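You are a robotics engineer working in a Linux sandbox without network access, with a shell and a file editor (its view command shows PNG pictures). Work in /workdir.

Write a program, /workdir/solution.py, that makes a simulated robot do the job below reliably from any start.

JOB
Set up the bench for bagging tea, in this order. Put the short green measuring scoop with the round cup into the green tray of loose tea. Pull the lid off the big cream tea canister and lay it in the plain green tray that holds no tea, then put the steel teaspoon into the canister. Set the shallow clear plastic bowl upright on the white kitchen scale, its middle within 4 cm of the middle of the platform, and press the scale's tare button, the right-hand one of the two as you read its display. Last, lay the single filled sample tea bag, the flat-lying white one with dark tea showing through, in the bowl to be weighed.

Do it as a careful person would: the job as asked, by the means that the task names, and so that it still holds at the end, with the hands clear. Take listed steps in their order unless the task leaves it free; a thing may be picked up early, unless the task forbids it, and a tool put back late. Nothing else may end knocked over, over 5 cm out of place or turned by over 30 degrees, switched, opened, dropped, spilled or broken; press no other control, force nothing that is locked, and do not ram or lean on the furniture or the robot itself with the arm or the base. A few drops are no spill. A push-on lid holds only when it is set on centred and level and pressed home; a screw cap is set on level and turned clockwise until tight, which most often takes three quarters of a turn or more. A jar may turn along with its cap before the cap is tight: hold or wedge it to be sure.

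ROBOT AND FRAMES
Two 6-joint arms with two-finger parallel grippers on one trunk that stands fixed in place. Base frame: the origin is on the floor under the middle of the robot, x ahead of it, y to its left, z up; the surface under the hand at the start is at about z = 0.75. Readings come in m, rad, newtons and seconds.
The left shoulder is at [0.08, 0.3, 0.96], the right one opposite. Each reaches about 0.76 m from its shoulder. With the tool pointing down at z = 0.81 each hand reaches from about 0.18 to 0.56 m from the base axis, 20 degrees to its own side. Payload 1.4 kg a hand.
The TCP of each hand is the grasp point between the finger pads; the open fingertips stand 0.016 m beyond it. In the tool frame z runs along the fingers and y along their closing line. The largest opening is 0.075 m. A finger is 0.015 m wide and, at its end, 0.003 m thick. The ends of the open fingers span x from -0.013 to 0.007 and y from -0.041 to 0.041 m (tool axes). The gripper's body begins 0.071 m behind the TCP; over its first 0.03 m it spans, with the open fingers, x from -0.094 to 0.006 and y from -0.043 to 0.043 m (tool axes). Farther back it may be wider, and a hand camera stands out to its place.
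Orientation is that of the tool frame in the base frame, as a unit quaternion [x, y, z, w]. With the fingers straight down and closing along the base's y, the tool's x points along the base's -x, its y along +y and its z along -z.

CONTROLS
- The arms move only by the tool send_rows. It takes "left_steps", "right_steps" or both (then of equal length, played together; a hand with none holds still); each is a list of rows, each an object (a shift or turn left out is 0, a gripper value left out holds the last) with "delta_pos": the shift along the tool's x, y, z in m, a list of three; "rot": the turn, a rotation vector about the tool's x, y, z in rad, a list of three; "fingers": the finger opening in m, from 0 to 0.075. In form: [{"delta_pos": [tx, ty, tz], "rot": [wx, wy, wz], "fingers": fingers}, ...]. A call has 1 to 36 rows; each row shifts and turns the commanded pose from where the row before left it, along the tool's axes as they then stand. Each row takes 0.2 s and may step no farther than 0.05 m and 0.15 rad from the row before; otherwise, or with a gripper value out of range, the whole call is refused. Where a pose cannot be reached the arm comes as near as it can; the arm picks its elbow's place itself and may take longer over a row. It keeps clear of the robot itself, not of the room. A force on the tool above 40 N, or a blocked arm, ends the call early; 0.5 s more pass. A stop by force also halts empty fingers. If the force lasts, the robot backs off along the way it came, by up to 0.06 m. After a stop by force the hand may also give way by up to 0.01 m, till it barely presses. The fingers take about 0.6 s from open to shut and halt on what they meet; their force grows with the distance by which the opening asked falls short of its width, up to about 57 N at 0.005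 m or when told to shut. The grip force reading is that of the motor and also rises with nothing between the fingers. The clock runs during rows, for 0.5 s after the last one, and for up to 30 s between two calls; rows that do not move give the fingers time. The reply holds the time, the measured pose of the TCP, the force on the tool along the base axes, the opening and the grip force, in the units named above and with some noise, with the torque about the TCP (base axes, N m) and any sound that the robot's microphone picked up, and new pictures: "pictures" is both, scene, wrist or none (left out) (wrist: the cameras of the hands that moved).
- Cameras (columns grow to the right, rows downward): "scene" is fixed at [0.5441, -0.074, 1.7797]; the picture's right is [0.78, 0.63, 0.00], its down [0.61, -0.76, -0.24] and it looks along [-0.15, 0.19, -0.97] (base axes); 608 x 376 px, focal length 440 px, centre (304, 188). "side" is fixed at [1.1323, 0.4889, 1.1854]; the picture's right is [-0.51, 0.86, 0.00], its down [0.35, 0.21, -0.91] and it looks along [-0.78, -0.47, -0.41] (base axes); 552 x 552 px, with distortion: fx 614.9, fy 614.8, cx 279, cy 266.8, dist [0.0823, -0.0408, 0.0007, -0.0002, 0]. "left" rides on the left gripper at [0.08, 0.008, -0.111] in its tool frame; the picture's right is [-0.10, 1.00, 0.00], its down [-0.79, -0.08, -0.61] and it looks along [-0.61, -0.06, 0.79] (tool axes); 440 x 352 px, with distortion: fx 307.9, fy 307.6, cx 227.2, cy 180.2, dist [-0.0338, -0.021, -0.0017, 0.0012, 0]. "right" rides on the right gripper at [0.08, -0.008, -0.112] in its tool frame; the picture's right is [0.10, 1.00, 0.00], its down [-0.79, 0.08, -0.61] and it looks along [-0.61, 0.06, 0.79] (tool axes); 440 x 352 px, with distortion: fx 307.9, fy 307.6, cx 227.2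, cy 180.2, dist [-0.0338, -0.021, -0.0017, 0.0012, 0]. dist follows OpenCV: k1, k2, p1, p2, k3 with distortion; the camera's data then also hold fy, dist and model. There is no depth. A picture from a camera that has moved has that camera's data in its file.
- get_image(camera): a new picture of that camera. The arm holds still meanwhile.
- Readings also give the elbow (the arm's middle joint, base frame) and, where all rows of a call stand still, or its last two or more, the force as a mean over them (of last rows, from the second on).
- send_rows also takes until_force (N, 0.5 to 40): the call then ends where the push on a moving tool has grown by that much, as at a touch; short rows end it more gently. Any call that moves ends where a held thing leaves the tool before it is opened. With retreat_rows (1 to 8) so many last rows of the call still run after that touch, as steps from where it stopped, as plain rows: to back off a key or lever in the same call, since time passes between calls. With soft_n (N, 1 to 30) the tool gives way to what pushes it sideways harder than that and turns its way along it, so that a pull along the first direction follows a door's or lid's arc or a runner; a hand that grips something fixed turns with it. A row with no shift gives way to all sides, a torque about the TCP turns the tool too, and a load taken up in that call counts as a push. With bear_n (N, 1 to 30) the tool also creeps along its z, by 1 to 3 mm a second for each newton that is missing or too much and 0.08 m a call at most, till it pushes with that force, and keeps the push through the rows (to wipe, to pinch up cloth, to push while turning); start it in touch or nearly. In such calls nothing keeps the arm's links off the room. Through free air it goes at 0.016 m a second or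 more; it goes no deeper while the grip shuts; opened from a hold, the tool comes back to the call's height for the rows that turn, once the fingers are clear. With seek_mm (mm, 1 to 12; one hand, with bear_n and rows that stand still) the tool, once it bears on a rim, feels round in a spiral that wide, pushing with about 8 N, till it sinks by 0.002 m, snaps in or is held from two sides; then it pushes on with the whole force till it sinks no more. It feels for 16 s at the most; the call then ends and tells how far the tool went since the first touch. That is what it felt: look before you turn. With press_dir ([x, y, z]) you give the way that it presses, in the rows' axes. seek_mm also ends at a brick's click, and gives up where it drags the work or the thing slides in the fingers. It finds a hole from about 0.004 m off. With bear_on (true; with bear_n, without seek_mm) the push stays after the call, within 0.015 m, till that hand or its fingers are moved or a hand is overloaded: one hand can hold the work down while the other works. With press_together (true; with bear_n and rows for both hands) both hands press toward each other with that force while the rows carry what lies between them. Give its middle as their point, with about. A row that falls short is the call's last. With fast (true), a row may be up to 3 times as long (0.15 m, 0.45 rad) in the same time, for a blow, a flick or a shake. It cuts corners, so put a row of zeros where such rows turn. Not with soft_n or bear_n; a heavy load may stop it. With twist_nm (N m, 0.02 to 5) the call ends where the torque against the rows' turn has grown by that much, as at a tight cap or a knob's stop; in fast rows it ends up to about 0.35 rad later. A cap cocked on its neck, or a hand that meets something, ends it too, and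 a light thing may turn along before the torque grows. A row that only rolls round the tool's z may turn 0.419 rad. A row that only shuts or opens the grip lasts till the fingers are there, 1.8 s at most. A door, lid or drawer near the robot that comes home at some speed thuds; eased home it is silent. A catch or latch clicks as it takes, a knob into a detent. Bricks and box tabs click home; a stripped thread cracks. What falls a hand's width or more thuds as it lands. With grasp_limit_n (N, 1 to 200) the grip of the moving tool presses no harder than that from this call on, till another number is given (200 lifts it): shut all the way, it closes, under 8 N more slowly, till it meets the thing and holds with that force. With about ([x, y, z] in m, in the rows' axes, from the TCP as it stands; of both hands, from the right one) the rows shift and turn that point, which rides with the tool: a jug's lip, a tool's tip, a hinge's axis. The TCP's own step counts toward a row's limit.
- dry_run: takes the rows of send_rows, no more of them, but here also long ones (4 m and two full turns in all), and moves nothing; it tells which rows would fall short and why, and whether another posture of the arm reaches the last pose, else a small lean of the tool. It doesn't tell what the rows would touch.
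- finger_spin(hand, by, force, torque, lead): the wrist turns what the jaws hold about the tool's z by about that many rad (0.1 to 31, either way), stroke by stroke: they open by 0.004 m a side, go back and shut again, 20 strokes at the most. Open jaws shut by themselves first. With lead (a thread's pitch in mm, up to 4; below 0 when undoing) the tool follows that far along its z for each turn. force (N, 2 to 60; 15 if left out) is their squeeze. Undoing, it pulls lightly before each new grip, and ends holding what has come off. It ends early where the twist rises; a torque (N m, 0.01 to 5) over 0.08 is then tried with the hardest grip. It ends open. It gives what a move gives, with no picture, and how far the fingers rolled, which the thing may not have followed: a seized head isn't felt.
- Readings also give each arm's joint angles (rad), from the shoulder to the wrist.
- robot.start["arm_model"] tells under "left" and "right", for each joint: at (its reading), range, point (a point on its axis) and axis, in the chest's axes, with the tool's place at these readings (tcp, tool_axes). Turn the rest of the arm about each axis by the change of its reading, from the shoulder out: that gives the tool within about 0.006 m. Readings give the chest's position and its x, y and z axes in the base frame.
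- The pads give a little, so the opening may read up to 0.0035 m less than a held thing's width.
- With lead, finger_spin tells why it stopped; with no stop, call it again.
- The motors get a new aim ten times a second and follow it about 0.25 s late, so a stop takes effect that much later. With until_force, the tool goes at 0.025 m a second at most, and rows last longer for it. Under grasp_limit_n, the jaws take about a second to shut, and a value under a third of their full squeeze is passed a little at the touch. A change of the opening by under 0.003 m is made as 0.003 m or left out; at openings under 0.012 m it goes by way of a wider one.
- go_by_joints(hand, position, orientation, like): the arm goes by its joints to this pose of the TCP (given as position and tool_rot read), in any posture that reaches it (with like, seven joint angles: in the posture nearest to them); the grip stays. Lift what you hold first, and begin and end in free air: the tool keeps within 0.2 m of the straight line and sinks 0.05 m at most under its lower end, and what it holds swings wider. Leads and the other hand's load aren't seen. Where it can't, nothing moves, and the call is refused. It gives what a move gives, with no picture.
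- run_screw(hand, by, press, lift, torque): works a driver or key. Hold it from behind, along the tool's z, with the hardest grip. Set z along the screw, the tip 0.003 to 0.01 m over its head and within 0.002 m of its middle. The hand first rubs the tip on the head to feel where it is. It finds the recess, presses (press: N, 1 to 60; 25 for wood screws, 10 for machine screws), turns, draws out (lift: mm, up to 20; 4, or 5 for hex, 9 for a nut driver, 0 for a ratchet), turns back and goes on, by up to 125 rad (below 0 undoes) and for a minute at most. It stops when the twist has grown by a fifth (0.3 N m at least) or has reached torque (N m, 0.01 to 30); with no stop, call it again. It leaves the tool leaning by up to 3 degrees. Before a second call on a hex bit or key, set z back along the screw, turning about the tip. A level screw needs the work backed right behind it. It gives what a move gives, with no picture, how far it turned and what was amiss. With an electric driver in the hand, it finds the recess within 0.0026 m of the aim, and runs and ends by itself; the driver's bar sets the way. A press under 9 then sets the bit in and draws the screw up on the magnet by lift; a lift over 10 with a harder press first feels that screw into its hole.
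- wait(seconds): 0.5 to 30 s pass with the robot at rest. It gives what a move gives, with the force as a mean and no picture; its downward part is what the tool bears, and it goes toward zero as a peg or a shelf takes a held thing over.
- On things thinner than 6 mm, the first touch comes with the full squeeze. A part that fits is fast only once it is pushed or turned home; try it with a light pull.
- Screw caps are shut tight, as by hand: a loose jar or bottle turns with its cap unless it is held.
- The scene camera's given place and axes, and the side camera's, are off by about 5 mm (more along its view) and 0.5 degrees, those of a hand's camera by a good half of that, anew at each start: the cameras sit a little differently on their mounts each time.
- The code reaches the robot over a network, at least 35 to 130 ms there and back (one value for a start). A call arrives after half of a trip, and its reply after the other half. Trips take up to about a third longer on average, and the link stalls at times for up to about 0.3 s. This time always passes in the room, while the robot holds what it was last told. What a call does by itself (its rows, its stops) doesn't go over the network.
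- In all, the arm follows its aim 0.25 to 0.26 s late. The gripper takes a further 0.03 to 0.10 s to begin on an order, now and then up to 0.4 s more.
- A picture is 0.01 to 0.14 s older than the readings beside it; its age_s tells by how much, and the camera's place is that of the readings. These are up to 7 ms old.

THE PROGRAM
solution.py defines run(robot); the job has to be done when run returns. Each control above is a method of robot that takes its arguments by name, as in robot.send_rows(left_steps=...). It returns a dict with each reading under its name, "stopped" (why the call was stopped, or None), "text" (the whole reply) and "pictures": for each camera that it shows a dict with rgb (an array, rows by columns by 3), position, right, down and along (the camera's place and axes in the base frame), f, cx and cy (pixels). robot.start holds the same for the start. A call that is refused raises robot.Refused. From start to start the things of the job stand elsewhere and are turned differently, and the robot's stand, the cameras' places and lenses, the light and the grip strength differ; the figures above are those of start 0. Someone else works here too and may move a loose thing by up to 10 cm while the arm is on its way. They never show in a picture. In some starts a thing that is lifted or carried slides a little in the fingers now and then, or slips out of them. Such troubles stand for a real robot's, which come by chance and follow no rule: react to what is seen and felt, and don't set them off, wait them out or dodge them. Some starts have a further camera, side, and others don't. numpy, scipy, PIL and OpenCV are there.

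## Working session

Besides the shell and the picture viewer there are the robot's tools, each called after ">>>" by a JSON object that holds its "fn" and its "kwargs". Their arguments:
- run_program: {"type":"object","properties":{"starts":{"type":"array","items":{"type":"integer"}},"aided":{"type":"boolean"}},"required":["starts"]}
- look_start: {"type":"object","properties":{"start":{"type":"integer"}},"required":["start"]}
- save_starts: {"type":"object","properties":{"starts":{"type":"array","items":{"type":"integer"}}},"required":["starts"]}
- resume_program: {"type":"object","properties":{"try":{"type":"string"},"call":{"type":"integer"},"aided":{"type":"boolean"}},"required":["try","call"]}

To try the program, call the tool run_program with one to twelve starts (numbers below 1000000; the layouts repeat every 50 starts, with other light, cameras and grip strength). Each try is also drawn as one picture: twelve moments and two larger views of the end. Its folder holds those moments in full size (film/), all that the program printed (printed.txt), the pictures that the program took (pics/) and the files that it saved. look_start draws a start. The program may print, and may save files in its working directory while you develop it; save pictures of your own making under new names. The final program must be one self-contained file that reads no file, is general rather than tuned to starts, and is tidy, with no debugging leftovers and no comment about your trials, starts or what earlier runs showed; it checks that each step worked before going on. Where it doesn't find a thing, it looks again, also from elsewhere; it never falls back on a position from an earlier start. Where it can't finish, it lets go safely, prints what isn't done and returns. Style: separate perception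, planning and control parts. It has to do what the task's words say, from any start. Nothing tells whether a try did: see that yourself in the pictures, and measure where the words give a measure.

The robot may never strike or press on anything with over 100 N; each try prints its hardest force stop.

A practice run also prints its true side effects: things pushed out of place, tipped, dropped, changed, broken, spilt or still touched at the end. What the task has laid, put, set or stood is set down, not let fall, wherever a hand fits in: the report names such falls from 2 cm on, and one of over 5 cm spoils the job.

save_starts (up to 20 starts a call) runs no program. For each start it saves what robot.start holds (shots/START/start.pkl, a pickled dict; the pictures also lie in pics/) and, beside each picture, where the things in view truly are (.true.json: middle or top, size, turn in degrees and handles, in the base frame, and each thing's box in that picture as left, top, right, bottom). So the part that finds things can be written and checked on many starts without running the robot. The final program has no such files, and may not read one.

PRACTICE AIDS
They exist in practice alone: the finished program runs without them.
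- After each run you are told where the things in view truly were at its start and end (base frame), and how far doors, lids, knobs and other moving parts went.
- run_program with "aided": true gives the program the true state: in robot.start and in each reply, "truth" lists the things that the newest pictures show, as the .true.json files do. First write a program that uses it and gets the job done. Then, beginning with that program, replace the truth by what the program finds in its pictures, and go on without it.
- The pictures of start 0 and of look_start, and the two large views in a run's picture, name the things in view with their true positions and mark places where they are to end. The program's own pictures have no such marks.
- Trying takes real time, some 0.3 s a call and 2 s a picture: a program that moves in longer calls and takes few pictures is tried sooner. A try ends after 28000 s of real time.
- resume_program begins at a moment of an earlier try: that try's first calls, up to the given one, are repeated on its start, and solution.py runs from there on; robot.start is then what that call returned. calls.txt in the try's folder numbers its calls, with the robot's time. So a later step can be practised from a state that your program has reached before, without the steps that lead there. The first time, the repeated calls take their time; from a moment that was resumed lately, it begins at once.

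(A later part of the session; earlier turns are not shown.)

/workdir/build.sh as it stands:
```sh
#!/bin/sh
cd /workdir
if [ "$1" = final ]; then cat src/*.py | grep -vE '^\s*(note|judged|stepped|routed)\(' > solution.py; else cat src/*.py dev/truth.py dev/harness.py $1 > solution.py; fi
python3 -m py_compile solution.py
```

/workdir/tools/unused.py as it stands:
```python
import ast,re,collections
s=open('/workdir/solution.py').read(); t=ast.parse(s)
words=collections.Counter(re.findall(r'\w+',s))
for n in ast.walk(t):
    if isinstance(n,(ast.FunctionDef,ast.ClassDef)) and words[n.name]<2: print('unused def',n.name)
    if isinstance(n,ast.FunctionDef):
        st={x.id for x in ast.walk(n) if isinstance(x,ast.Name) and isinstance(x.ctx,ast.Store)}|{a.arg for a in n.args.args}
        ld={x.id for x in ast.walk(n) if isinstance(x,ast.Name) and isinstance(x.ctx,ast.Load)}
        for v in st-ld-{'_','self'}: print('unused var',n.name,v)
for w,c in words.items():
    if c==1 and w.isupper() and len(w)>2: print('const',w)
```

View /workdir/runs/027_start120/film.png

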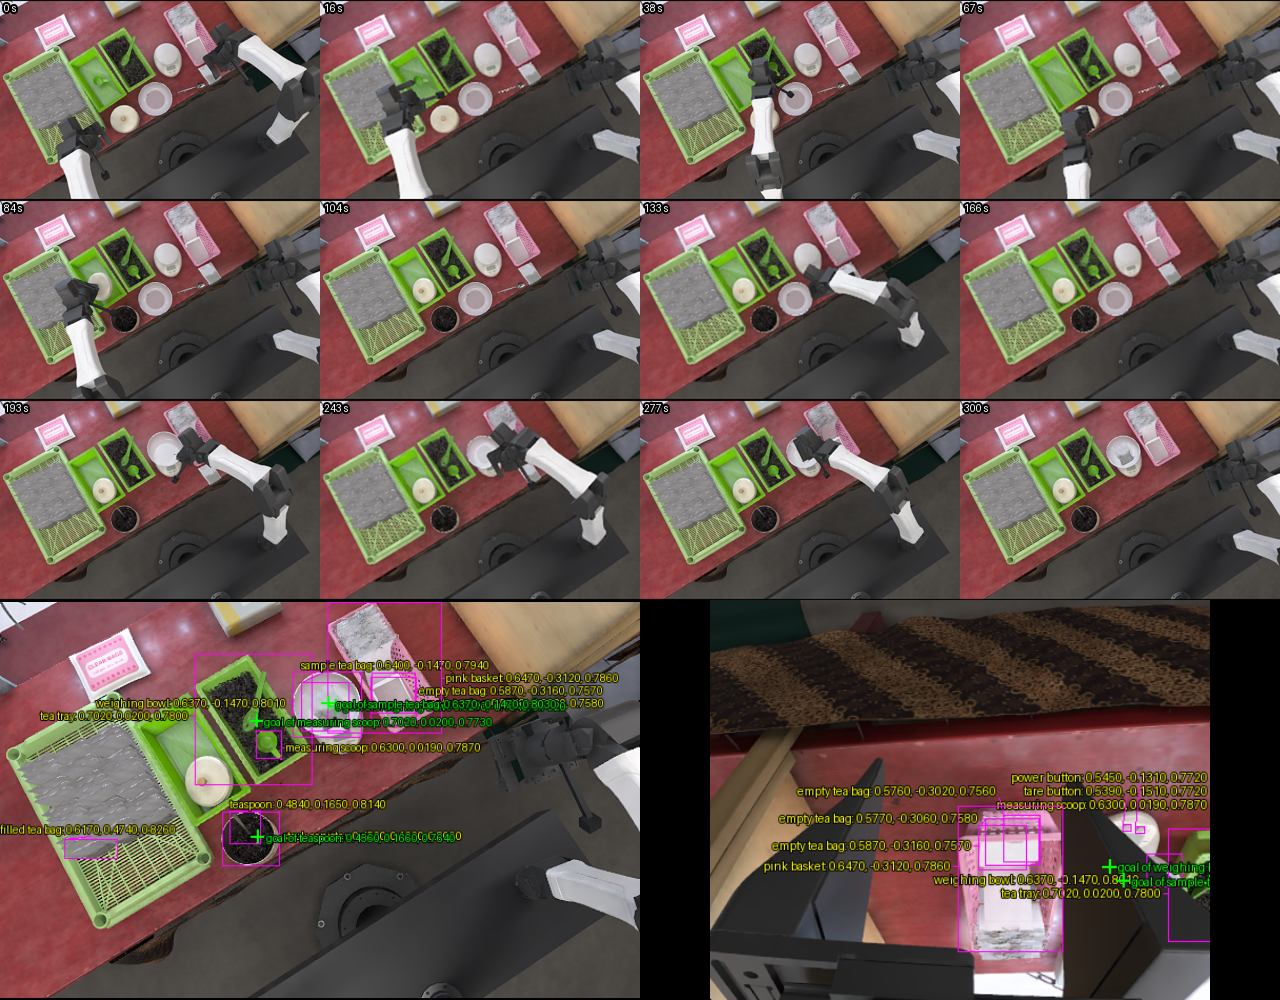

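```bash
cd /workdir && cat dev/inj_slip.py; cat dev/inj_drop.py; sed -n 330,520p src/20_vision.py
```

```text
# ---- emulated troubles: each thing slips once at its first lift ----
_put=Job.put; SLIPPED=set()
def put(self,arm,handling,hold,target,rests):
    if target not in SLIPPED:
        SLIPPED.add(target)
        arm.rise(0.03); o=arm.opening
        dprint('INJECT slip',target)
        arm.grip(min(o+0.03,OPEN) if target!='bowl' else OPEN); arm.send([arm.STILL]*3); arm.shift(0.025*UP); arm.grip(handling.shut)
        STATE['held']=None
        raise Interrupted('injected slip')
    return _put(self,arm,handling,hold,target,rests)
Job.put=put

# ---- emulated troubles: each thing slips out once on its way; the job goes on after a failed step ----
_carry=Job.carry; SLIPPED=set(); RNG=np.random.default_rng()
def carry(self,arm,handling,hold,target,rests):
    if target not in SLIPPED:
        SLIPPED.add(target)
        value,place,axes=plan_release(arm.kinematics,handling,hold,rests(),self.bench.obstacles())
        goal=(place+handling.entry*UP,arm.kinematics.as_read(place+handling.entry*UP,axes))
        places,ra=plan_route(arm.kinematics,(arm.place,arm.read_axes),goal,arm.opening,self.bench.obstacles(),place[2],arm.load)
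        n=int(RNG.integers(1,30)); arm.reach(places[0],arm.axes,0.008,2,0.028); arm.follow(places[:n],ra[:n],0.028)
        dprint('INJECT drop',target,n,mm(arm.place))
        try: arm.grip(min(arm.opening+0.03,OPEN) if target!='bowl' else OPEN); arm.send([arm.STILL]*4); arm.grip(handling.shut)
        except Interrupted: pass
        snap(arm,'dropped','scene'); dprint('   lies',tstr(STATE['held']))
        STATE['held']=None
        raise Interrupted('injected slip')
    return _carry(self,arm,handling,hold,target,rests)
Job.carry=carry
_attempt=Job.attempt
def attempt(self,step):
    if not _attempt(self,step): dprint('Not done STEP',step); _attempt(self,self.recover)
    return True
Job.attempt=attempt
Job.ATTEMPTS=4
            step = np.linalg.solve(normal, slopes.T @ (weights * offsets) - information @ (state - prior))
        state += step
    on_edge = seen & (np.abs(misfit) < 0.65 * finest) & (strengths > 4)
    return state, np.linalg.inv(normal), seen.mean(), on_edge.sum() / max(seen.sum(), 1)


@dataclass
class Sighting:
    thing: Thing
    quality: float
    twist: np.ndarray
    twist_covariance: np.ndarray


def mean_cue(view, cue, points):
    """The mean of a cue over those of the points that are in clear view."""
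    pixels = view.project(points)[None]
    clear = sample(view.clear, pixels)
    return float((sample(view.cues[cue], pixels) * clear).sum() / max(clear.sum(), 1.0))


def measure(view, found, twist, expected=None):
    """Fits a thing's pose and the camera's twist together; an expected pose helps to tell them apart.

    Gives the sighting, its quality being the share of the visible outlines that lie on edges, and the share visible.
    """
    looks = LOOKS[found.kind]
    prior = np.r_[found.place[:2], found.level, found.yaw, np.zeros(5)]
    spread = np.array([0.03, 0.03, 0.005, 0.2, looks.wobble, looks.wobble])
    if expected:
        prior[:2], spread[:2] = expected.place[:2], 0.012
        swing = wrap(2 * (expected.yaw - found.yaw)) / 2
        if abs(swing) < 0.12:
            prior[3], spread[3] = found.yaw + swing, 0.03 + abs(swing)

    def world_points(points, state):
        tilted = looks.top * UP + (points - looks.top * UP) @ rotation([*state[4:6], 0])
        return view.pivot + (Thing(found.kind, state[:3], state[3]).point(tilted) - view.pivot) @ rotation(state[6:])

    start = np.r_[found.place, found.yaw, 0, 0, twist]
    covariance = block_diag(np.diag(spread ** 2), view.twist_covariance)
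    state, covariance, seen, support = fit(view, looks.outlines, world_points, start, prior, covariance, 0.006)
    return Sighting(replace(found, place=state[:3], yaw=wrap(state[3])), support, state[6:], covariance[6:, 6:]), seen


def sight_from(view, twist, guess, span, trusted):
    """Searches and measures with the camera taken as so twisted."""
    turned = view.twisted(twist)
    found, score = search(turned, guess, span)
    if found.kind == 'bag':     # its tea shows through at one end
        ends = [1 + mean_cue(turned, 'whiteness', found.point(ring(0.012, 0.01, 8, (x, 0)))) for x in (-0.03, 0.03)]
        found.yaw += np.pi * (ends[0] > ends[1])
        score *= ramp(min(ends) / max(ends), 0.96, 0.88)
    doubt = 2 * np.sqrt(np.trace(view.twist_covariance)) * np.linalg.norm(found.place - view.pivot)
    expected = trusted and level_distance(found.place, guess.place) < 0.02 + doubt
    sighting, seen = measure(view, found, twist, guess if expected else None)
    sighting.quality *= score * ramp(seen, 0.2, 0.4) * (1.2 if expected else 1.0)
    return sighting


def sight(view, guess, span, trusted=False):
    """Looks for a thing within the span of the guess; a trusted guess helps to tell the camera's twist."""
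    twists = [np.zeros(3)]
    if np.trace(view.twist_covariance) > np.radians(3) ** 2:
        twists = [np.radians([x, y, 0]) for x in (-3.5, 0, 3.5) for y in (-3.5, 0, 3.5)]
    best = max((sight_from(view, twist, guess, span, trusted) for twist in twists), key=lambda s: s.quality)
    return best if best.quality >= LOOKS[guess.kind].sure else None


def confirm(view, thing):
    """Measures a thing again, from a view that may show only a part of it, if it is still where it was."""
    found, score = search(view, thing, 0.016, thing.yaw + sweep(-4, 4, 4), pull=0.25)
    sighting, seen = measure(view, found, np.zeros(3), thing)
    sighting.quality *= ramp(score, 0.45, 0.6) * ramp(seen, 0.1, 0.25)
    return sighting if sighting.quality >= 0.6 else None


# ----- Whether a thing is in its place -----------------------------------------------

def likeness(before, now, thing):
    """How alike two views from a fixed camera are along a thing's outlines: 1 if same or hidden, 0 if unrelated."""
    strip = np.zeros(now.clear.shape, np.uint8)
    for outline in LOOKS[thing.kind].outlines:
        pixels = np.round(now.project(thing.point(outline.points))).astype(np.int32)
        cv2.polylines(strip, [cv2.convexHull(pixels) if outline.solid else pixels], True, 1, 7)
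    shown = (strip > 0) & (cv2.erode(np.minimum(before.clear, now.clear), np.ones((9, 9))) > 0.5)
    if shown.sum() < 0.12 * strip.sum() + 20:
        return 1.0
    logarithms = (np.log(view.rgb.astype(np.float32) + 12) for view in (before, now))
    old, new = ((blurred(image, 1) - blurred(image, 3))[shown].ravel() for image in logarithms)
    return old @ new / np.sqrt((old @ old) * (new @ new))


def disc(radius, z):
    return np.concatenate([ring(r, z, round(1500 * r)) for r in np.arange(0.005, radius + 1e-6, 0.005)])


def bare_tea(view, tray, spots):
    """For spots in the tray's frame: the share of their surroundings that shows nothing but tea."""
    return np.array([mean_cue(view, 'dark', tray.point(spot + disc(0.035, 0.01))) for spot in spots])


def scoop_in_tea(view, tray):
    scoop, score = search(view, Thing('scoop on tea', tray.place + TEA_DEPTH * UP), (0.11, 0.045))
    judged('scoop', score, tray.local(scoop.place))
    return score > LOOKS[scoop.kind].sure


def lid_in_tray(view, tray):
    lid, score = search(view, Thing('lid', tray.place + 0.025 * UP), (0.13, 0.08))
    judged('lid', score, tray.local(lid.place))
    return score > 0.6 and (np.abs(tray.local(lid.place)[:2]) < (0.09, 0.028)).all()


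def spoon_in_canister(view, canister):
    """The handle hides a short piece of the bright rim, or runs inward from the rim as a light streak."""
    rim = view.project(canister.point(ring(CAN_RADIUS - 0.0015, CAN_HEIGHT, 180)))
    _, strengths, seen = nearest_edges(view, LOOKS['open canister'].outlines[0], rim, outward_normals(rim), 2.5)
    shown = np.where(seen, strengths / np.median(strengths[seen]), 1.0)
    start, swing = grid(np.arange(len(rim)), sweep(-40, 40, 2))
    heading = bearing(rim.mean(0) - rim[start]) + swing
    pixels_per_metre = view.focal[0] / view.depth(canister.place + CAN_HEIGHT * UP)
    along, across = (pixels_per_metre * direction(angle)[:, None, :2] for angle in (heading, heading + np.pi / 2))
    lines = rim[start, None] + along * np.linspace(0.006, 0.04, 15)[:, None]
    middle, left, right = (sample(view.cues['whiteness'], lines + side * across) + 10 for side in (0, 0.006, -0.006))
    streaks = np.percentile(middle / np.maximum(left, right), 20, axis=1)
    gap = np.maximum(shown, np.roll(shown, 1)).min() < 0.22 and (shown < 0.35).sum() < 15
    judged('spoon', gap, streaks.max())
    return gap or streaks.max() > 1.22


def bag_in_bowl(view, bowl):
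    """The tea in the bag darkens a good part of the bowl's bottom."""
    pixels = view.project(bowl.point(disc(0.05, 0.012)))[None]
    brightness = sample(view.cues['brightness'], pixels)[sample(view.clear, pixels) > 0.99]
    judged('bag', np.percentile(brightness, 15) / np.percentile(brightness, 90), len(brightness))
    return len(brightness) > 100 and np.percentile(brightness, 15) < 0.82 * np.percentile(brightness, 90)


# ----- The cameras on the hands ------------------------------------------------------

# A finger's silhouette from its back round the tip to the edge of its inner face (y = 0), and its root.
FINGER = np.array([(8, 18.1, -42.7), (7, 6.9, -13.1), (6, 2.9, 14.8), (6, 0.5, 15.3), (-4, 0, 15), (-12, 0, 7.3),
                   (-26, 0, -12.7), (-38, 0, -31.7)]) / 1000
FINGER_ROOT = np.array([(8, 7, -13), (8, 27, -60), (8, 0, -60), (-62, 0, -60), (-26, 0, -13)]) / 1000
PALM = np.array([(x, y, z) for x, z in ((5, -61), (5, -85), (-94, -61)) for y in (-75, 75)]) / 1000


class HandCamera:
    """Learns from each picture how the camera sits on its hand and how the wrist is off its reading."""

    def __init__(self, kinematics):
        self.kinematics = kinematics
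        self.mount, self.mount_covariance = np.zeros(3), np.eye(3) * 0.003 ** 2
        self.wrist_axes, self.wrist_covariance = np.eye(3), np.eye(3) * np.radians(3) ** 2

    def view(self, picture, place, axes, opening):
        """The picture with the camera's true pose as far as it is known, from the hand's pose as read."""
        def both_fingers(points):
            return [(points + [0, opening / 2, 0]) * [1, side, 1] for side in (-1, 1)]

        def world_points(points, mount):
            return place + (points + mount) @ axes.T

        view = View(picture)
        if opening > 0.02:
            outlines = [Outline('brightness', points, -1) for points in both_fingers(path(FINGER, 0.0025))]
            covariance = self.mount_covariance + np.eye(3) * 0.0002 ** 2
            play = 0.001 + np.sqrt(np.trace(covariance))
            mount, covariance, _, support = fit(view, outlines, world_points, self.mount, self.mount, covariance, play)
            if support > 0.6:
                self.mount, self.mount_covariance = mount, covariance
        for solid in (*both_fingers(FINGER[1:7]), *both_fingers(FINGER_ROOT), PALM):
            view.hide(world_points(solid, self.mount), 0.0015)
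        self.wrist_axes = axes @ self.kinematics.roll(place, axes).T
        covariance = self.wrist_covariance + np.eye(3) * np.radians(0.4) ** 2
        view.position, view.pivot = view.position - axes @ self.mount, place
        view.twist_covariance = self.wrist_axes @ covariance @ self.wrist_axes.T
        return view.twisted(self.wrist_axes @ self.kinematics.wrist_error)

    def learn(self, sighting):
        """Takes over the twist found in the latest view."""
        self.kinematics.wrist_error += self.wrist_axes.T @ sighting.twist
        self.wrist_covariance = self.wrist_axes.T @ sighting.twist_covariance @ self.wrist_axes
```

```bash
cd /workdir && ./build.sh dev/inj_slip.py && echo built
```

```text
built
```

>>> {"fn": "run_program", "kwargs": {"starts": [88,89,100], "aided": true}}

```text
start 88: the program ran to its end; ended at 522 s after 443 calls; force stops 0; side effects: none; picture: runs/028_start88/film.png
truly, at the start (base frame, m): measuring scoop middle [0.585, 0.178, 0.767], turned -123.0 degrees; tea tray middle [0.602, 0.02, 0.78], turned -88.0 degrees; stock canister middle [0.359, 0.167, 0.8], turned -167.0 degrees; spare tray top [0.591, 0.186, 0.754], turned -87.0 degrees; teaspoon middle [0.318, -0.176, 0.757], turned -101.0 degrees; weighing bowl middle [0.37, 0.0, 0.769], turned -90.0 degrees; scale platform top [0.529, -0.164, 0.782], turned -90.0 degrees; tare button middle [0.439, -0.151, 0.772], slid to -0.0 (shut 0.0, open 0.002); sample tea bag middle [0.34, -0.3, 0.757], turned -90.0 degrees; filled tea bag middle [0.503, 0.323, 0.825], turned -89.0 degrees; lid middle [0.359, 0.167, 0.858], turned -167.0 degrees; empty tea bag middle [0.467, -0.308, 0.754]; empty tea bag middle [0.477, -0.306, 0.758];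 filled tea bag middle [0.523, 0.324, 0.825], turned -90.0 degrees; empty tea bag middle [0.476, -0.302, 0.756]; empty tea bag middle [0.484, -0.312, 0.756]
truly, at the end (base frame, m): measuring scoop middle [0.533, 0.02, 0.78], turned -156.0 degrees; tea tray middle [0.602, 0.02, 0.78], turned -89.0 degrees; stock canister middle [0.358, 0.167, 0.8], turned -167.0 degrees; spare tray top [0.591, 0.186, 0.754], turned -87.0 degrees; teaspoon middle [0.38, 0.168, 0.812], turned -179.0 degrees; weighing bowl middle [0.542, -0.142, 0.801], turned -79.0 degrees; scale platform top [0.529, -0.164, 0.782], turned -90.0 degrees; tare button middle [0.439, -0.151, 0.772], slid to -0.0 (shut 0.0, open 0.002); sample tea bag middle [0.544, -0.144, 0.794]; empty tea bag middle [0.477, -0.306, 0.758]; empty tea bag middle [0.476, -0.302, 0.756]; empty tea bag middle [0.484, -0.312, 0.756]; empty tea bag middle [0.487, -0.316, 0.757]; filled tea bag middle [0.517, 0.474, 0.826], turned -89.0 degrees; filled tea bag middle [0.51, 0.4, 0.825], turned -89.0 degrees; power button middle [0.445, -0.131, 0.772], slid to -0.0 (shut 0.0, open 0.002)
truly, parts that move: tare button slides from 0 (shut) to 2 (open) mm: -0 at the start, -0 to 1.5 on the way, -0 at the end; power button slides from 0 (shut) to 2 (open) mm: -0 at the start, -0 to -0 on the way, -0 at the end
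Trouble: injected slip.
Trouble: injected slip.
Trouble: injected slip.
Trouble: injected slip.
Trouble: the bag is not in the bowl.
The bench is set up.

start 89: the program ran to its end; ended at 539 s after 454 calls; force stops 0; side effects: none; picture: runs/028_start89/film.png
truly, at the start (base frame, m): measuring scoop middle [0.635, 0.228, 0.767], turned -123.0 degrees; tea tray middle [0.652, 0.07, 0.78], turned -88.0 degrees; stock canister middle [0.4, 0.224, 0.8], turned 172.0 degrees; spare tray top [0.641, 0.236, 0.754], turned -87.0 degrees; teaspoon middle [0.4, -0.1, 0.757], turned 0.0 degrees; weighing bowl middle [0.42, 0.05, 0.769], turned -90.0 degrees; scale platform top [0.579, -0.114, 0.782], turned -90.0 degrees; tare button middle [0.489, -0.101, 0.772], slid to -0.0 (shut 0.0, open 0.002); sample tea bag middle [0.39, -0.25, 0.757], turned -90.0 degrees; lid middle [0.4, 0.224, 0.858], turned 172.0 degrees; empty tea bag middle [0.517, -0.258, 0.754]; empty tea bag middle [0.527, -0.256, 0.758]; empty tea bag middle [0.526, -0.252, 0.756]; filled tea bag middle [0.553, 0.373, 0.825], turned -89.0 degrees; empty tea bag middle [0.537, -0.266, 0.757]; filled tea bag middle [0.573, 0.374, 0.825], turned -90.0 degrees
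truly, at the end (base frame, m): measuring scoop middle [0.589, 0.064, 0.781], turned -153.0 degrees; tea tray middle [0.652, 0.07, 0.78], turned -89.0 degrees; stock canister middle [0.399, 0.225, 0.8], turned 171.0 degrees; teaspoon middle [0.396, 0.219, 0.806], turned 31.0 degrees; weighing bowl middle [0.59, -0.103, 0.801], turned -170.0 degrees; scale platform top [0.579, -0.114, 0.782], turned -90.0 degrees; tare button middle [0.489, -0.101, 0.772], slid to -0.0 (shut 0.0, open 0.002); sample tea bag middle [0.594, -0.101, 0.794]; empty tea bag middle [0.517, -0.259, 0.75]; empty tea bag middle [0.527, -0.256, 0.758]; empty tea bag middle [0.526, -0.252, 0.756]; empty tea bag middle [0.537, -0.266, 0.757]; filled tea bag middle [0.56, 0.45, 0.825], turned -89.0 degrees; filled tea bag middle [0.567, 0.524, 0.826], turned -89.0 degrees; filled tea bag middle [0.553, 0.373, 0.825], turned -89.0 degrees; pink basket middle [0.597, -0.263, 0.786], turned -91.0 degrees
truly, parts that move: tare button slides from 0 (shut) to 2 (open) mm: -0 at the start, -0 to 1.5 on the way, -0 at the end; power button slides from 0 (shut) to 2 (open) mm: -0 at the start, -0 to -0 on the way, -0 at the end
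Trouble: injected slip.
Trouble: injected slip.
Trouble: injected slip.
Trouble: injected slip.
Trouble: the bag is not in the bowl.
The bench is set up.

start 100: the program ran to its end; ended at 520 s after 444 calls; force stops 0; side effects: none; picture: runs/028_start100/film.png
truly, at the start (base frame, m): measuring scoop middle [0.635, 0.278, 0.767], turned -123.0 degrees; tea tray middle [0.652, 0.12, 0.78], turned -88.0 degrees; stock canister middle [0.402, 0.269, 0.8], turned 165.0 degrees; spare tray top [0.641, 0.286, 0.754], turned -87.0 degrees; teaspoon middle [0.367, -0.069, 0.757], turned 89.0 degrees; weighing bowl middle [0.42, 0.1, 0.769], turned -90.0 degrees; scale platform top [0.579, -0.064, 0.782], turned -90.0 degrees; sample tea bag middle [0.39, -0.2, 0.757], turned -90.0 degrees; lid middle [0.402, 0.269, 0.858], turned 165.0 degrees; empty tea bag middle [0.517, -0.208, 0.754]; empty tea bag middle [0.527, -0.206, 0.758]; empty tea bag middle [0.526, -0.202, 0.756]; empty tea bag middle [0.537, -0.216, 0.757]; pink basket middle [0.597, -0.212, 0.786], turned -91.0 degrees; empty tea bag middle [0.616, -0.215, 0.797]; bag bundle middle [0.645, -0.214, 0.798], turned -91.0 degrees
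truly, at the end (base frame, m): measuring scoop middle [0.575, 0.117, 0.781], turned -160.0 degrees; tea tray middle [0.65, 0.12, 0.78], turned -88.0 degrees; stock canister middle [0.403, 0.276, 0.8], turned 157.0 degrees; teaspoon middle [0.428, 0.292, 0.815], turned -143.0 degrees; weighing bowl middle [0.588, -0.064, 0.801], turned -105.0 degrees; scale platform top [0.579, -0.064, 0.782], turned -90.0 degrees; tare button middle [0.489, -0.051, 0.772], slid to -0.0 (shut 0.0, open 0.002); sample tea bag middle [0.588, -0.062, 0.794]; empty tea bag middle [0.526, -0.21, 0.758]; empty tea bag middle [0.525, -0.205, 0.756]; empty tea bag middle [0.536, -0.219, 0.757]; filled tea bag middle [0.56, 0.5, 0.825], turned -89.0 degrees; filled tea bag middle [0.553, 0.423, 0.825], turned -89.0 degrees; filled tea bag middle [0.567, 0.574, 0.826], turned -89.0 degrees; filled tea bag middle [0.577, 0.499, 0.826], turned -91.0 degrees; filled tea bag middle [0.573, 0.424, 0.825], turned -90.0 degrees
truly, parts that move: tare button slides from 0 (shut) to 2 (open) mm: -0 at the start, -0 to 1.5 on the way, -0 at the end; power button slides from 0 (shut) to 2 (open) mm: -0 at the start, -0 to -0 on the way, -0 at the end
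Trouble: injected slip.
Trouble: injected slip.
Trouble: injected slip.
Trouble: injected slip.
Trouble: the bag is not in the bowl.
The bench is set up.
```

```bash
cd /workdir && rm -rf dev/src_028 && cp -r src dev/src_028 && ./build.sh final && wc -l solution.py && grep -nE "truth|open\(|pickle|note\(|judged|stepped|routed|dprint|imwrite|TODO|start [0-9]|print\(" solution.py; python3 tools/unused.py 2>&1 | tail -5; awk 'length>120' solution.py; python3 -m pyflakes solution.py 2>&1 | head
```

```text
1763 solution.py
1745:                print(f'Trouble: {trouble}.')
1759:        print('Not done: ' + '; '.join(name for name, _ in steps) + '.' if steps else 'The bench is set up.')
unused var bag_grasps _heading
unused def __missing__
const TCP
const MORPH_CLOSE
const INTER_LINEAR
python3.13: No module named pyflakes
```

>>> {"fn": "run_program", "kwargs": {"starts": [111,113,125,130]}}

```text
start 111: the program ran to its end; ended at 287 s after 246 calls; force stops 0; side effects: none; picture: runs/029_start111/film.png
truly, at the start (base frame, m): measuring scoop middle [0.585, 0.228, 0.767], turned -123.0 degrees; tea tray middle [0.602, 0.07, 0.78], turned -88.0 degrees; stock canister middle [0.353, 0.217, 0.8], turned 172.0 degrees; spare tray top [0.591, 0.236, 0.754], turned -87.0 degrees; teaspoon middle [0.329, -0.114, 0.757], turned 62.0 degrees; weighing bowl middle [0.37, 0.05, 0.769], turned -90.0 degrees; scale platform top [0.529, -0.114, 0.782], turned -90.0 degrees; tare button middle [0.439, -0.101, 0.772], slid to -0.0 (shut 0.0, open 0.002); sample tea bag middle [0.34, -0.25, 0.757], turned -90.0 degrees; lid middle [0.353, 0.217, 0.858], turned 172.0 degrees; empty tea bag middle [0.467, -0.258, 0.754]; filled tea bag middle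 [0.503, 0.373, 0.825], turned -89.0 degrees; empty tea bag middle [0.477, -0.256, 0.758]; empty tea bag middle [0.476, -0.252, 0.756]; empty tea bag middle [0.487, -0.266, 0.757]; empty tea bag middle [0.484, -0.262, 0.756]
truly, at the end (base frame, m): measuring scoop middle [0.528, 0.064, 0.783], turned -160.0 degrees; tea tray middle [0.602, 0.07, 0.78], turned -89.0 degrees; stock canister middle [0.353, 0.217, 0.8], turned 171.0 degrees; spare tray top [0.591, 0.235, 0.754], turned -87.0 degrees; teaspoon middle [0.366, 0.225, 0.809], turned -117.0 degrees; weighing bowl middle [0.539, -0.105, 0.801], turned 177.0 degrees; scale platform top [0.529, -0.114, 0.782], turned -90.0 degrees; tare button middle [0.439, -0.101, 0.772], slid to -0.0 (shut 0.0, open 0.002); sample tea bag middle [0.543, -0.106, 0.794]; empty tea bag middle [0.467, -0.258, 0.754]; empty tea bag middle [0.477, -0.256, 0.758]; empty tea bag middle [0.476, -0.252, 0.756]; empty tea bag middle [0.487, -0.266, 0.757]; filled tea bag middle [0.51, 0.45, 0.825], turned -89.0 degrees; filled tea bag middle [0.517, 0.524, 0.826], turned -89.0 degrees; pink basket middle [0.547, -0.262, 0.786], turned -91.0 degrees
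truly, parts that move: tare button slides from 0 (shut) to 2 (open) mm: -0 at the start, -0 to 1.5 on the way, -0 at the end; power button slides from 0 (shut) to 2 (open) mm: -0 at the start, -0 to -0 on the way, -0 at the end
The bench is set up.

start 113: the program ran to its end; ended at 304 s after 260 calls; force stops 0; side effects: none; picture: runs/029_start113/film.png
truly, at the start (base frame, m): measuring scoop middle [0.685, 0.228, 0.767], turned -123.0 degrees; tea tray middle [0.702, 0.07, 0.78], turned -88.0 degrees; stock canister middle [0.446, 0.235, 0.8], turned -89.0 degrees; spare tray top [0.691, 0.236, 0.754], turned -87.0 degrees; teaspoon middle [0.454, -0.121, 0.757], turned 94.0 degrees; weighing bowl middle [0.47, 0.05, 0.769], turned -90.0 degrees; scale platform top [0.629, -0.114, 0.782], turned -90.0 degrees; tare button middle [0.539, -0.101, 0.772], slid to -0.0 (shut 0.0, open 0.002); sample tea bag middle [0.44, -0.25, 0.757], turned -90.0 degrees; lid middle [0.446, 0.235, 0.858], turned -89.0 degrees; empty tea bag middle [0.567, -0.258, 0.754]; empty tea bag middle [0.577, -0.256, 0.758]; empty tea bag middle [0.576, -0.252, 0.756]; empty tea bag middle [0.587, -0.266, 0.757]; filled tea bag middle [0.603, 0.373, 0.825], turned -89.0 degrees; filled tea bag middle [0.623, 0.374, 0.825], turned -90.0 degrees
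truly, at the end (base frame, m): measuring scoop middle [0.631, 0.072, 0.789], turned -153.0 degrees; tea tray middle [0.702, 0.07, 0.78], turned -89.0 degrees; stock canister middle [0.446, 0.235, 0.8], turned -89.0 degrees; spare tray top [0.689, 0.245, 0.754], turned -88.0 degrees; teaspoon middle [0.459, 0.249, 0.811], turned -140.0 degrees; weighing bowl middle [0.641, -0.098, 0.801], turned -105.0 degrees; scale platform top [0.629, -0.114, 0.782], turned -90.0 degrees; tare button middle [0.539, -0.101, 0.772], slid to -0.0 (shut 0.0, open 0.002); sample tea bag middle [0.646, -0.094, 0.794]; empty tea bag middle [0.572, -0.258, 0.754]; empty tea bag middle [0.581, -0.256, 0.758]; empty tea bag middle [0.58, -0.252, 0.756]; empty tea bag middle [0.591, -0.266, 0.757]; power button middle [0.545, -0.081, 0.772], slid to -0.0 (shut 0.0, open 0.002); filled tea bag middle [0.61, 0.45, 0.825], turned -89.0 degrees
truly, parts that move: tare button slides from 0 (shut) to 2 (open) mm: -0 at the start, -0 to 1.5 on the way, -0 at the end; power button slides from 0 (shut) to 2 (open) mm: -0 at the start, -0 to -0 on the way, -0 at the end
The bench is set up.

start 125: the program ran to its end; ended at 364 s after 306 calls; force stops 0; side effects: none; picture: runs/029_start125/film.png
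truly, at the start (base frame, m): measuring scoop middle [0.635, 0.278, 0.767], turned -123.0 degrees; tea tray middle [0.652, 0.12, 0.78], turned -88.0 degrees; stock canister middle [0.42, 0.27, 0.8], turned -90.0 degrees; spare tray top [0.641, 0.286, 0.754], turned -87.0 degrees; teaspoon middle [0.405, -0.071, 0.757], turned 85.0 degrees; weighing bowl middle [0.42, 0.1, 0.769], turned -90.0 degrees; scale platform top [0.579, -0.064, 0.782], turned -90.0 degrees; tare button middle [0.489, -0.051, 0.772], slid to -0.0 (shut 0.0, open 0.002); sample tea bag middle [0.39, -0.2, 0.757], turned -90.0 degrees; lid middle [0.42, 0.27, 0.858], turned -90.0 degrees; empty tea bag middle [0.517, -0.208, 0.754]; empty tea bag middle [0.527, -0.206, 0.758]; empty tea bag middle [0.526, -0.202, 0.756]; empty tea bag middle [0.537, -0.216, 0.757]; filled tea bag middle [0.553, 0.423, 0.825], turned -89.0 degrees; filled tea bag middle [0.573, 0.424, 0.825], turned -90.0 degrees
truly, at the end (base frame, m): measuring scoop middle [0.585, 0.116, 0.78], turned -162.0 degrees; tea tray middle [0.652, 0.12, 0.78], turned -89.0 degrees; stock canister middle [0.419, 0.27, 0.8], turned -90.0 degrees; spare tray top [0.641, 0.286, 0.754], turned -87.0 degrees; teaspoon middle [0.424, 0.27, 0.808], turned -168.0 degrees; weighing bowl middle [0.583, -0.042, 0.801], turned -110.0 degrees; scale platform top [0.579, -0.064, 0.782], turned -90.0 degrees; tare button middle [0.489, -0.051, 0.772], slid to -0.0 (shut 0.0, open 0.002); sample tea bag middle [0.588, -0.047, 0.794]; empty tea bag middle [0.517, -0.208, 0.754]; empty tea bag middle [0.527, -0.206, 0.758]; empty tea bag middle [0.526, -0.202, 0.756]; empty tea bag middle [0.537, -0.216, 0.757]; filled tea bag middle [0.56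, 0.5, 0.825], turned -89.0 degrees; filled tea bag middle [0.553, 0.423, 0.825], turned -89.0 degrees; filled tea bag middle [0.567, 0.574, 0.826], turned -89.0 degrees
truly, parts that move: tare button slides from 0 (shut) to 2 (open) mm: -0 at the start, -0 to 1.5 on the way, -0 at the end; power button slides from 0 (shut) to 2 (open) mm: -0 at the start, -0 to -0 on the way, -0 at the end
Trouble: the left arm was stopped: stopped in row 3 (left hand): the held thing left the tool; the commanded pose is now the measured one.
The bench is set up.

start 130: the program ran to its end; ended at 353 s after 284 calls; force stops 0; side effects: sample tea bag was let fall 2 cm into its place; picture: runs/029_start130/film.png
truly, at the start (base frame, m): measuring scoop middle [0.585, 0.278, 0.767], turned -123.0 degrees; tea tray middle [0.602, 0.12, 0.78], turned -88.0 degrees; stock canister middle [0.355, 0.259, 0.8], turned 3.0 degrees; spare tray top [0.591, 0.286, 0.754], turned -87.0 degrees; teaspoon middle [0.35, -0.05, 0.757], turned 0.0 degrees; weighing bowl middle [0.37, 0.1, 0.769], turned -90.0 degrees; scale platform top [0.529, -0.064, 0.782], turned -90.0 degrees; tare button middle [0.439, -0.051, 0.772], slid to -0.0 (shut 0.0, open 0.002); sample tea bag middle [0.34, -0.2, 0.757], turned -90.0 degrees; lid middle [0.355, 0.259, 0.858], turned 3.0 degrees; empty tea bag middle [0.467, -0.208, 0.754]; empty tea bag middle [0.477, -0.206, 0.758]; empty tea bag middle [0.487, -0.216, 0.757]; empty tea bag middle [0.484, -0.212, 0.756]; empty tea bag middle [0.476, -0.202, 0.756]; filled tea bag middle [0.503, 0.423, 0.825], turned -89.0 degrees
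truly, at the end (base frame, m): measuring scoop middle [0.538, 0.12, 0.781], turned -158.0 degrees; tea tray middle [0.602, 0.12, 0.78], turned -89.0 degrees; stock canister middle [0.354, 0.233, 0.8], turned 8.0 degrees; spare tray top [0.591, 0.286, 0.754], turned -87.0 degrees; teaspoon middle [0.368, 0.217, 0.812], turned 95.0 degrees; weighing bowl middle [0.54, -0.054, 0.801], turned -173.0 degrees; scale platform top [0.529, -0.064, 0.782], turned -90.0 degrees; tare button middle [0.439, -0.051, 0.772], slid to -0.0 (shut 0.0, open 0.002); sample tea bag middle [0.544, -0.055, 0.794]; filled tea bag middle [0.51, 0.5, 0.825], turned -89.0 degrees; filled tea bag middle [0.503, 0.423, 0.825], turned -89.0 degrees; empty tea bag middle [0.467, -0.208, 0.752]; empty tea bag middle [0.477, -0.206, 0.758]; empty tea bag middle [0.476, -0.202, 0.756]; empty tea bag middle [0.487, -0.216, 0.757]; filled tea bag middle [0.527, 0.499, 0.826], turned -91.0 degrees
truly, parts that move: tare button slides from 0 (shut) to 2 (open) mm: -0 at the start, -0 to 1.5 on the way, -0 at the end; power button slides from 0 (shut) to 2 (open) mm: -0 at the start, -0 to -0 on the way, -0 at the end
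Trouble: the left arm was stopped: stopped in row 2 (left hand): the held thing left the tool; the commanded pose is now the measured one.
The bench is set up.
```

```bash
cd /workdir && ls runs/029_start130 runs/029_start130/film; grep -n -i "left the tool" runs/029_start1{25,30}/calls.txt | cut -c1-300; sed -n 1,3p runs/029_start130/calls.txt | cut -c1-300; ls runs/029_start130/pics | grep png | tr '\n' ' '
```

```text
runs/029_start130:
calls.txt
film
film.png
pics
printed.txt
solution.py

runs/029_start130/film:
00_0s.png
01_17s.png
02_48s.png
03_67s.png
04_86s.png
05_104s.png
06_149s.png
07_181s.png
08_215s.png
09_260s.png
10_328s.png
11_353s.png
1 1.2 s send_rows
2 3.4 s send_rows
3 4.6 s send_rows
000_left.png 000_right.png 000_scene.png 000_side.png 006_scene.png 007_scene.png 009_left.png 012_left.png 015_left.png 034_scene.png 052_left.png 055_scene.png 058_left.png 064_left.png 081_scene.png 098_left.png 101_scene.png 103_left.png 106_left.png 110_left.png 135_scene.png 137_left.png 142_right.png 145_scene.png 147_left.png 150_left.png 155_left.png 176_scene.png 190_left.png 193_scene.png 195_right.png 197_right.png 201_right.png 216_scene.png 234_right.png 236_right.png 238_scene.png 240_right.png 243_right.png 248_right.png 261_right.png 263_right.png 266_scene.png 268_right.png 270_right.png 275_right.png 294_scene.png 309_right.png 312_scene.png 314_right.png 316_right.png 
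```

View /workdir/runs/029_start130/film.png

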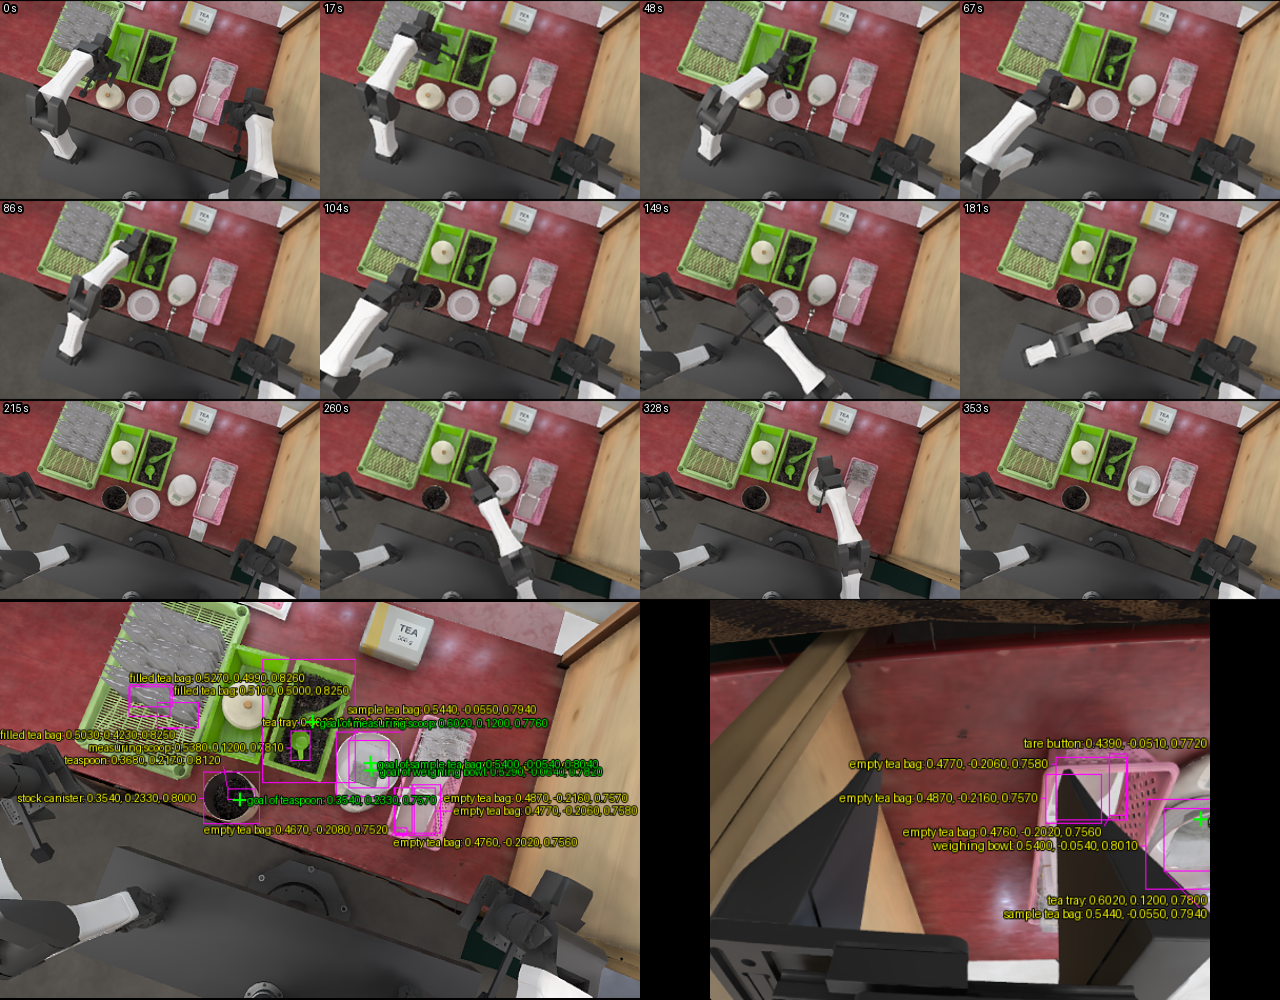

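```bash
cd /workdir && ./build.sh && echo ok
```

```text
ok
```

>>> {"fn": "run_program", "kwargs": {"starts": [130,125], "aided": true}}

```text
start 130: the program ran to its end; ended at 302 s after 258 calls; force stops 0; side effects: none; picture: runs/030_start130/film.png
truly, at the start (base frame, m): measuring scoop middle [0.585, 0.278, 0.767], turned -123.0 degrees; tea tray middle [0.602, 0.12, 0.78], turned -88.0 degrees; stock canister middle [0.355, 0.259, 0.8], turned 3.0 degrees; spare tray top [0.591, 0.286, 0.754], turned -87.0 degrees; teaspoon middle [0.35, -0.05, 0.757], turned 0.0 degrees; weighing bowl middle [0.37, 0.1, 0.769], turned -90.0 degrees; scale platform top [0.529, -0.064, 0.782], turned -90.0 degrees; tare button middle [0.439, -0.051, 0.772], slid to -0.0 (shut 0.0, open 0.002); sample tea bag middle [0.34, -0.2, 0.757], turned -90.0 degrees; lid middle [0.355, 0.259, 0.858], turned 3.0 degrees; empty tea bag middle [0.467, -0.208, 0.754]; empty tea bag middle [0.477, -0.206, 0.758]; empty tea bag middle [0.487, -0.216, 0.757]; empty tea bag middle [0.484, -0.212, 0.756]; empty tea bag middle [0.476, -0.202, 0.756]; filled tea bag middle [0.503, 0.423, 0.825], turned -89.0 degrees
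truly, at the end (base frame, m): measuring scoop middle [0.534, 0.117, 0.779], turned -154.0 degrees; tea tray middle [0.602, 0.12, 0.78], turned -89.0 degrees; stock canister middle [0.352, 0.257, 0.8], turned 5.0 degrees; spare tray top [0.591, 0.285, 0.754], turned -87.0 degrees; teaspoon middle [0.364, 0.229, 0.817], turned 79.0 degrees; weighing bowl middle [0.538, -0.054, 0.801], turned -176.0 degrees; scale platform top [0.529, -0.064, 0.782], turned -90.0 degrees; tare button middle [0.439, -0.051, 0.772], slid to -0.0 (shut 0.0, open 0.002); sample tea bag middle [0.543, -0.056, 0.794]; filled tea bag middle [0.51, 0.5, 0.825], turned -89.0 degrees; filled tea bag middle [0.503, 0.423, 0.825], turned -89.0 degrees; empty tea bag middle [0.467, -0.208, 0.754]; empty tea bag middle [0.477, -0.206, 0.758]; empty tea bag middle [0.476, -0.202, 0.756]; empty tea bag middle [0.487, -0.216, 0.757]; filled tea bag middle [0.523, 0.424, 0.825], turned -90.0 degrees
truly, parts that move: tare button slides from 0 (shut) to 2 (open) mm: -0 at the start, -0 to 1.5 on the way, -0 at the end; power button slides from 0 (shut) to 2 (open) mm: -0 at the start, -0 to -0 on the way, -0 at the end
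The bench is set up.

start 125: the program ran to its end; ended at 319 s after 270 calls; force stops 0; side effects: none; picture: runs/030_start125/film.png
truly, at the start (base frame, m): measuring scoop middle [0.635, 0.278, 0.767], turned -123.0 degrees; tea tray middle [0.652, 0.12, 0.78], turned -88.0 degrees; stock canister middle [0.42, 0.27, 0.8], turned -90.0 degrees; spare tray top [0.641, 0.286, 0.754], turned -87.0 degrees; teaspoon middle [0.405, -0.071, 0.757], turned 85.0 degrees; weighing bowl middle [0.42, 0.1, 0.769], turned -90.0 degrees; scale platform top [0.579, -0.064, 0.782], turned -90.0 degrees; tare button middle [0.489, -0.051, 0.772], slid to -0.0 (shut 0.0, open 0.002); sample tea bag middle [0.39, -0.2, 0.757], turned -90.0 degrees; lid middle [0.42, 0.27, 0.858], turned -90.0 degrees; empty tea bag middle [0.517, -0.208, 0.754]; empty tea bag middle [0.527, -0.206, 0.758]; empty tea bag middle [0.526, -0.202, 0.756]; empty tea bag middle [0.537, -0.216, 0.757]; filled tea bag middle [0.553, 0.423, 0.825], turned -89.0 degrees; filled tea bag middle [0.573, 0.424, 0.825], turned -90.0 degrees
truly, at the end (base frame, m): measuring scoop middle [0.581, 0.113, 0.786], turned -162.0 degrees; tea tray middle [0.652, 0.12, 0.78], turned -89.0 degrees; stock canister middle [0.419, 0.27, 0.8], turned -90.0 degrees; spare tray top [0.641, 0.287, 0.754], turned -87.0 degrees; teaspoon middle [0.426, 0.276, 0.811], turned -146.0 degrees; weighing bowl middle [0.595, -0.046, 0.801], turned -97.0 degrees; scale platform top [0.579, -0.064, 0.782], turned -90.0 degrees; tare button middle [0.489, -0.051, 0.772], slid to -0.0 (shut 0.0, open 0.002); sample tea bag middle [0.599, -0.045, 0.794]; empty tea bag middle [0.527, -0.206, 0.758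]; empty tea bag middle [0.526, -0.202, 0.756]; empty tea bag middle [0.537, -0.216, 0.757]; filled tea bag middle [0.56, 0.5, 0.825], turned -89.0 degrees; filled tea bag middle [0.553, 0.423, 0.825], turned -89.0 degrees; filled tea bag middle [0.567, 0.574, 0.826], turned -89.0 degrees; filled tea bag middle [0.577, 0.499, 0.826], turned -91.0 degrees
truly, parts that move: tare button slides from 0 (shut) to 2 (open) mm: -0 at the start, -0 to 1.5 on the way, -0 at the end; power button slides from 0 (shut) to 2 (open) mm: -0 at the start, -0 to -0 on the way, -0 at the end
The bench is set up.
```

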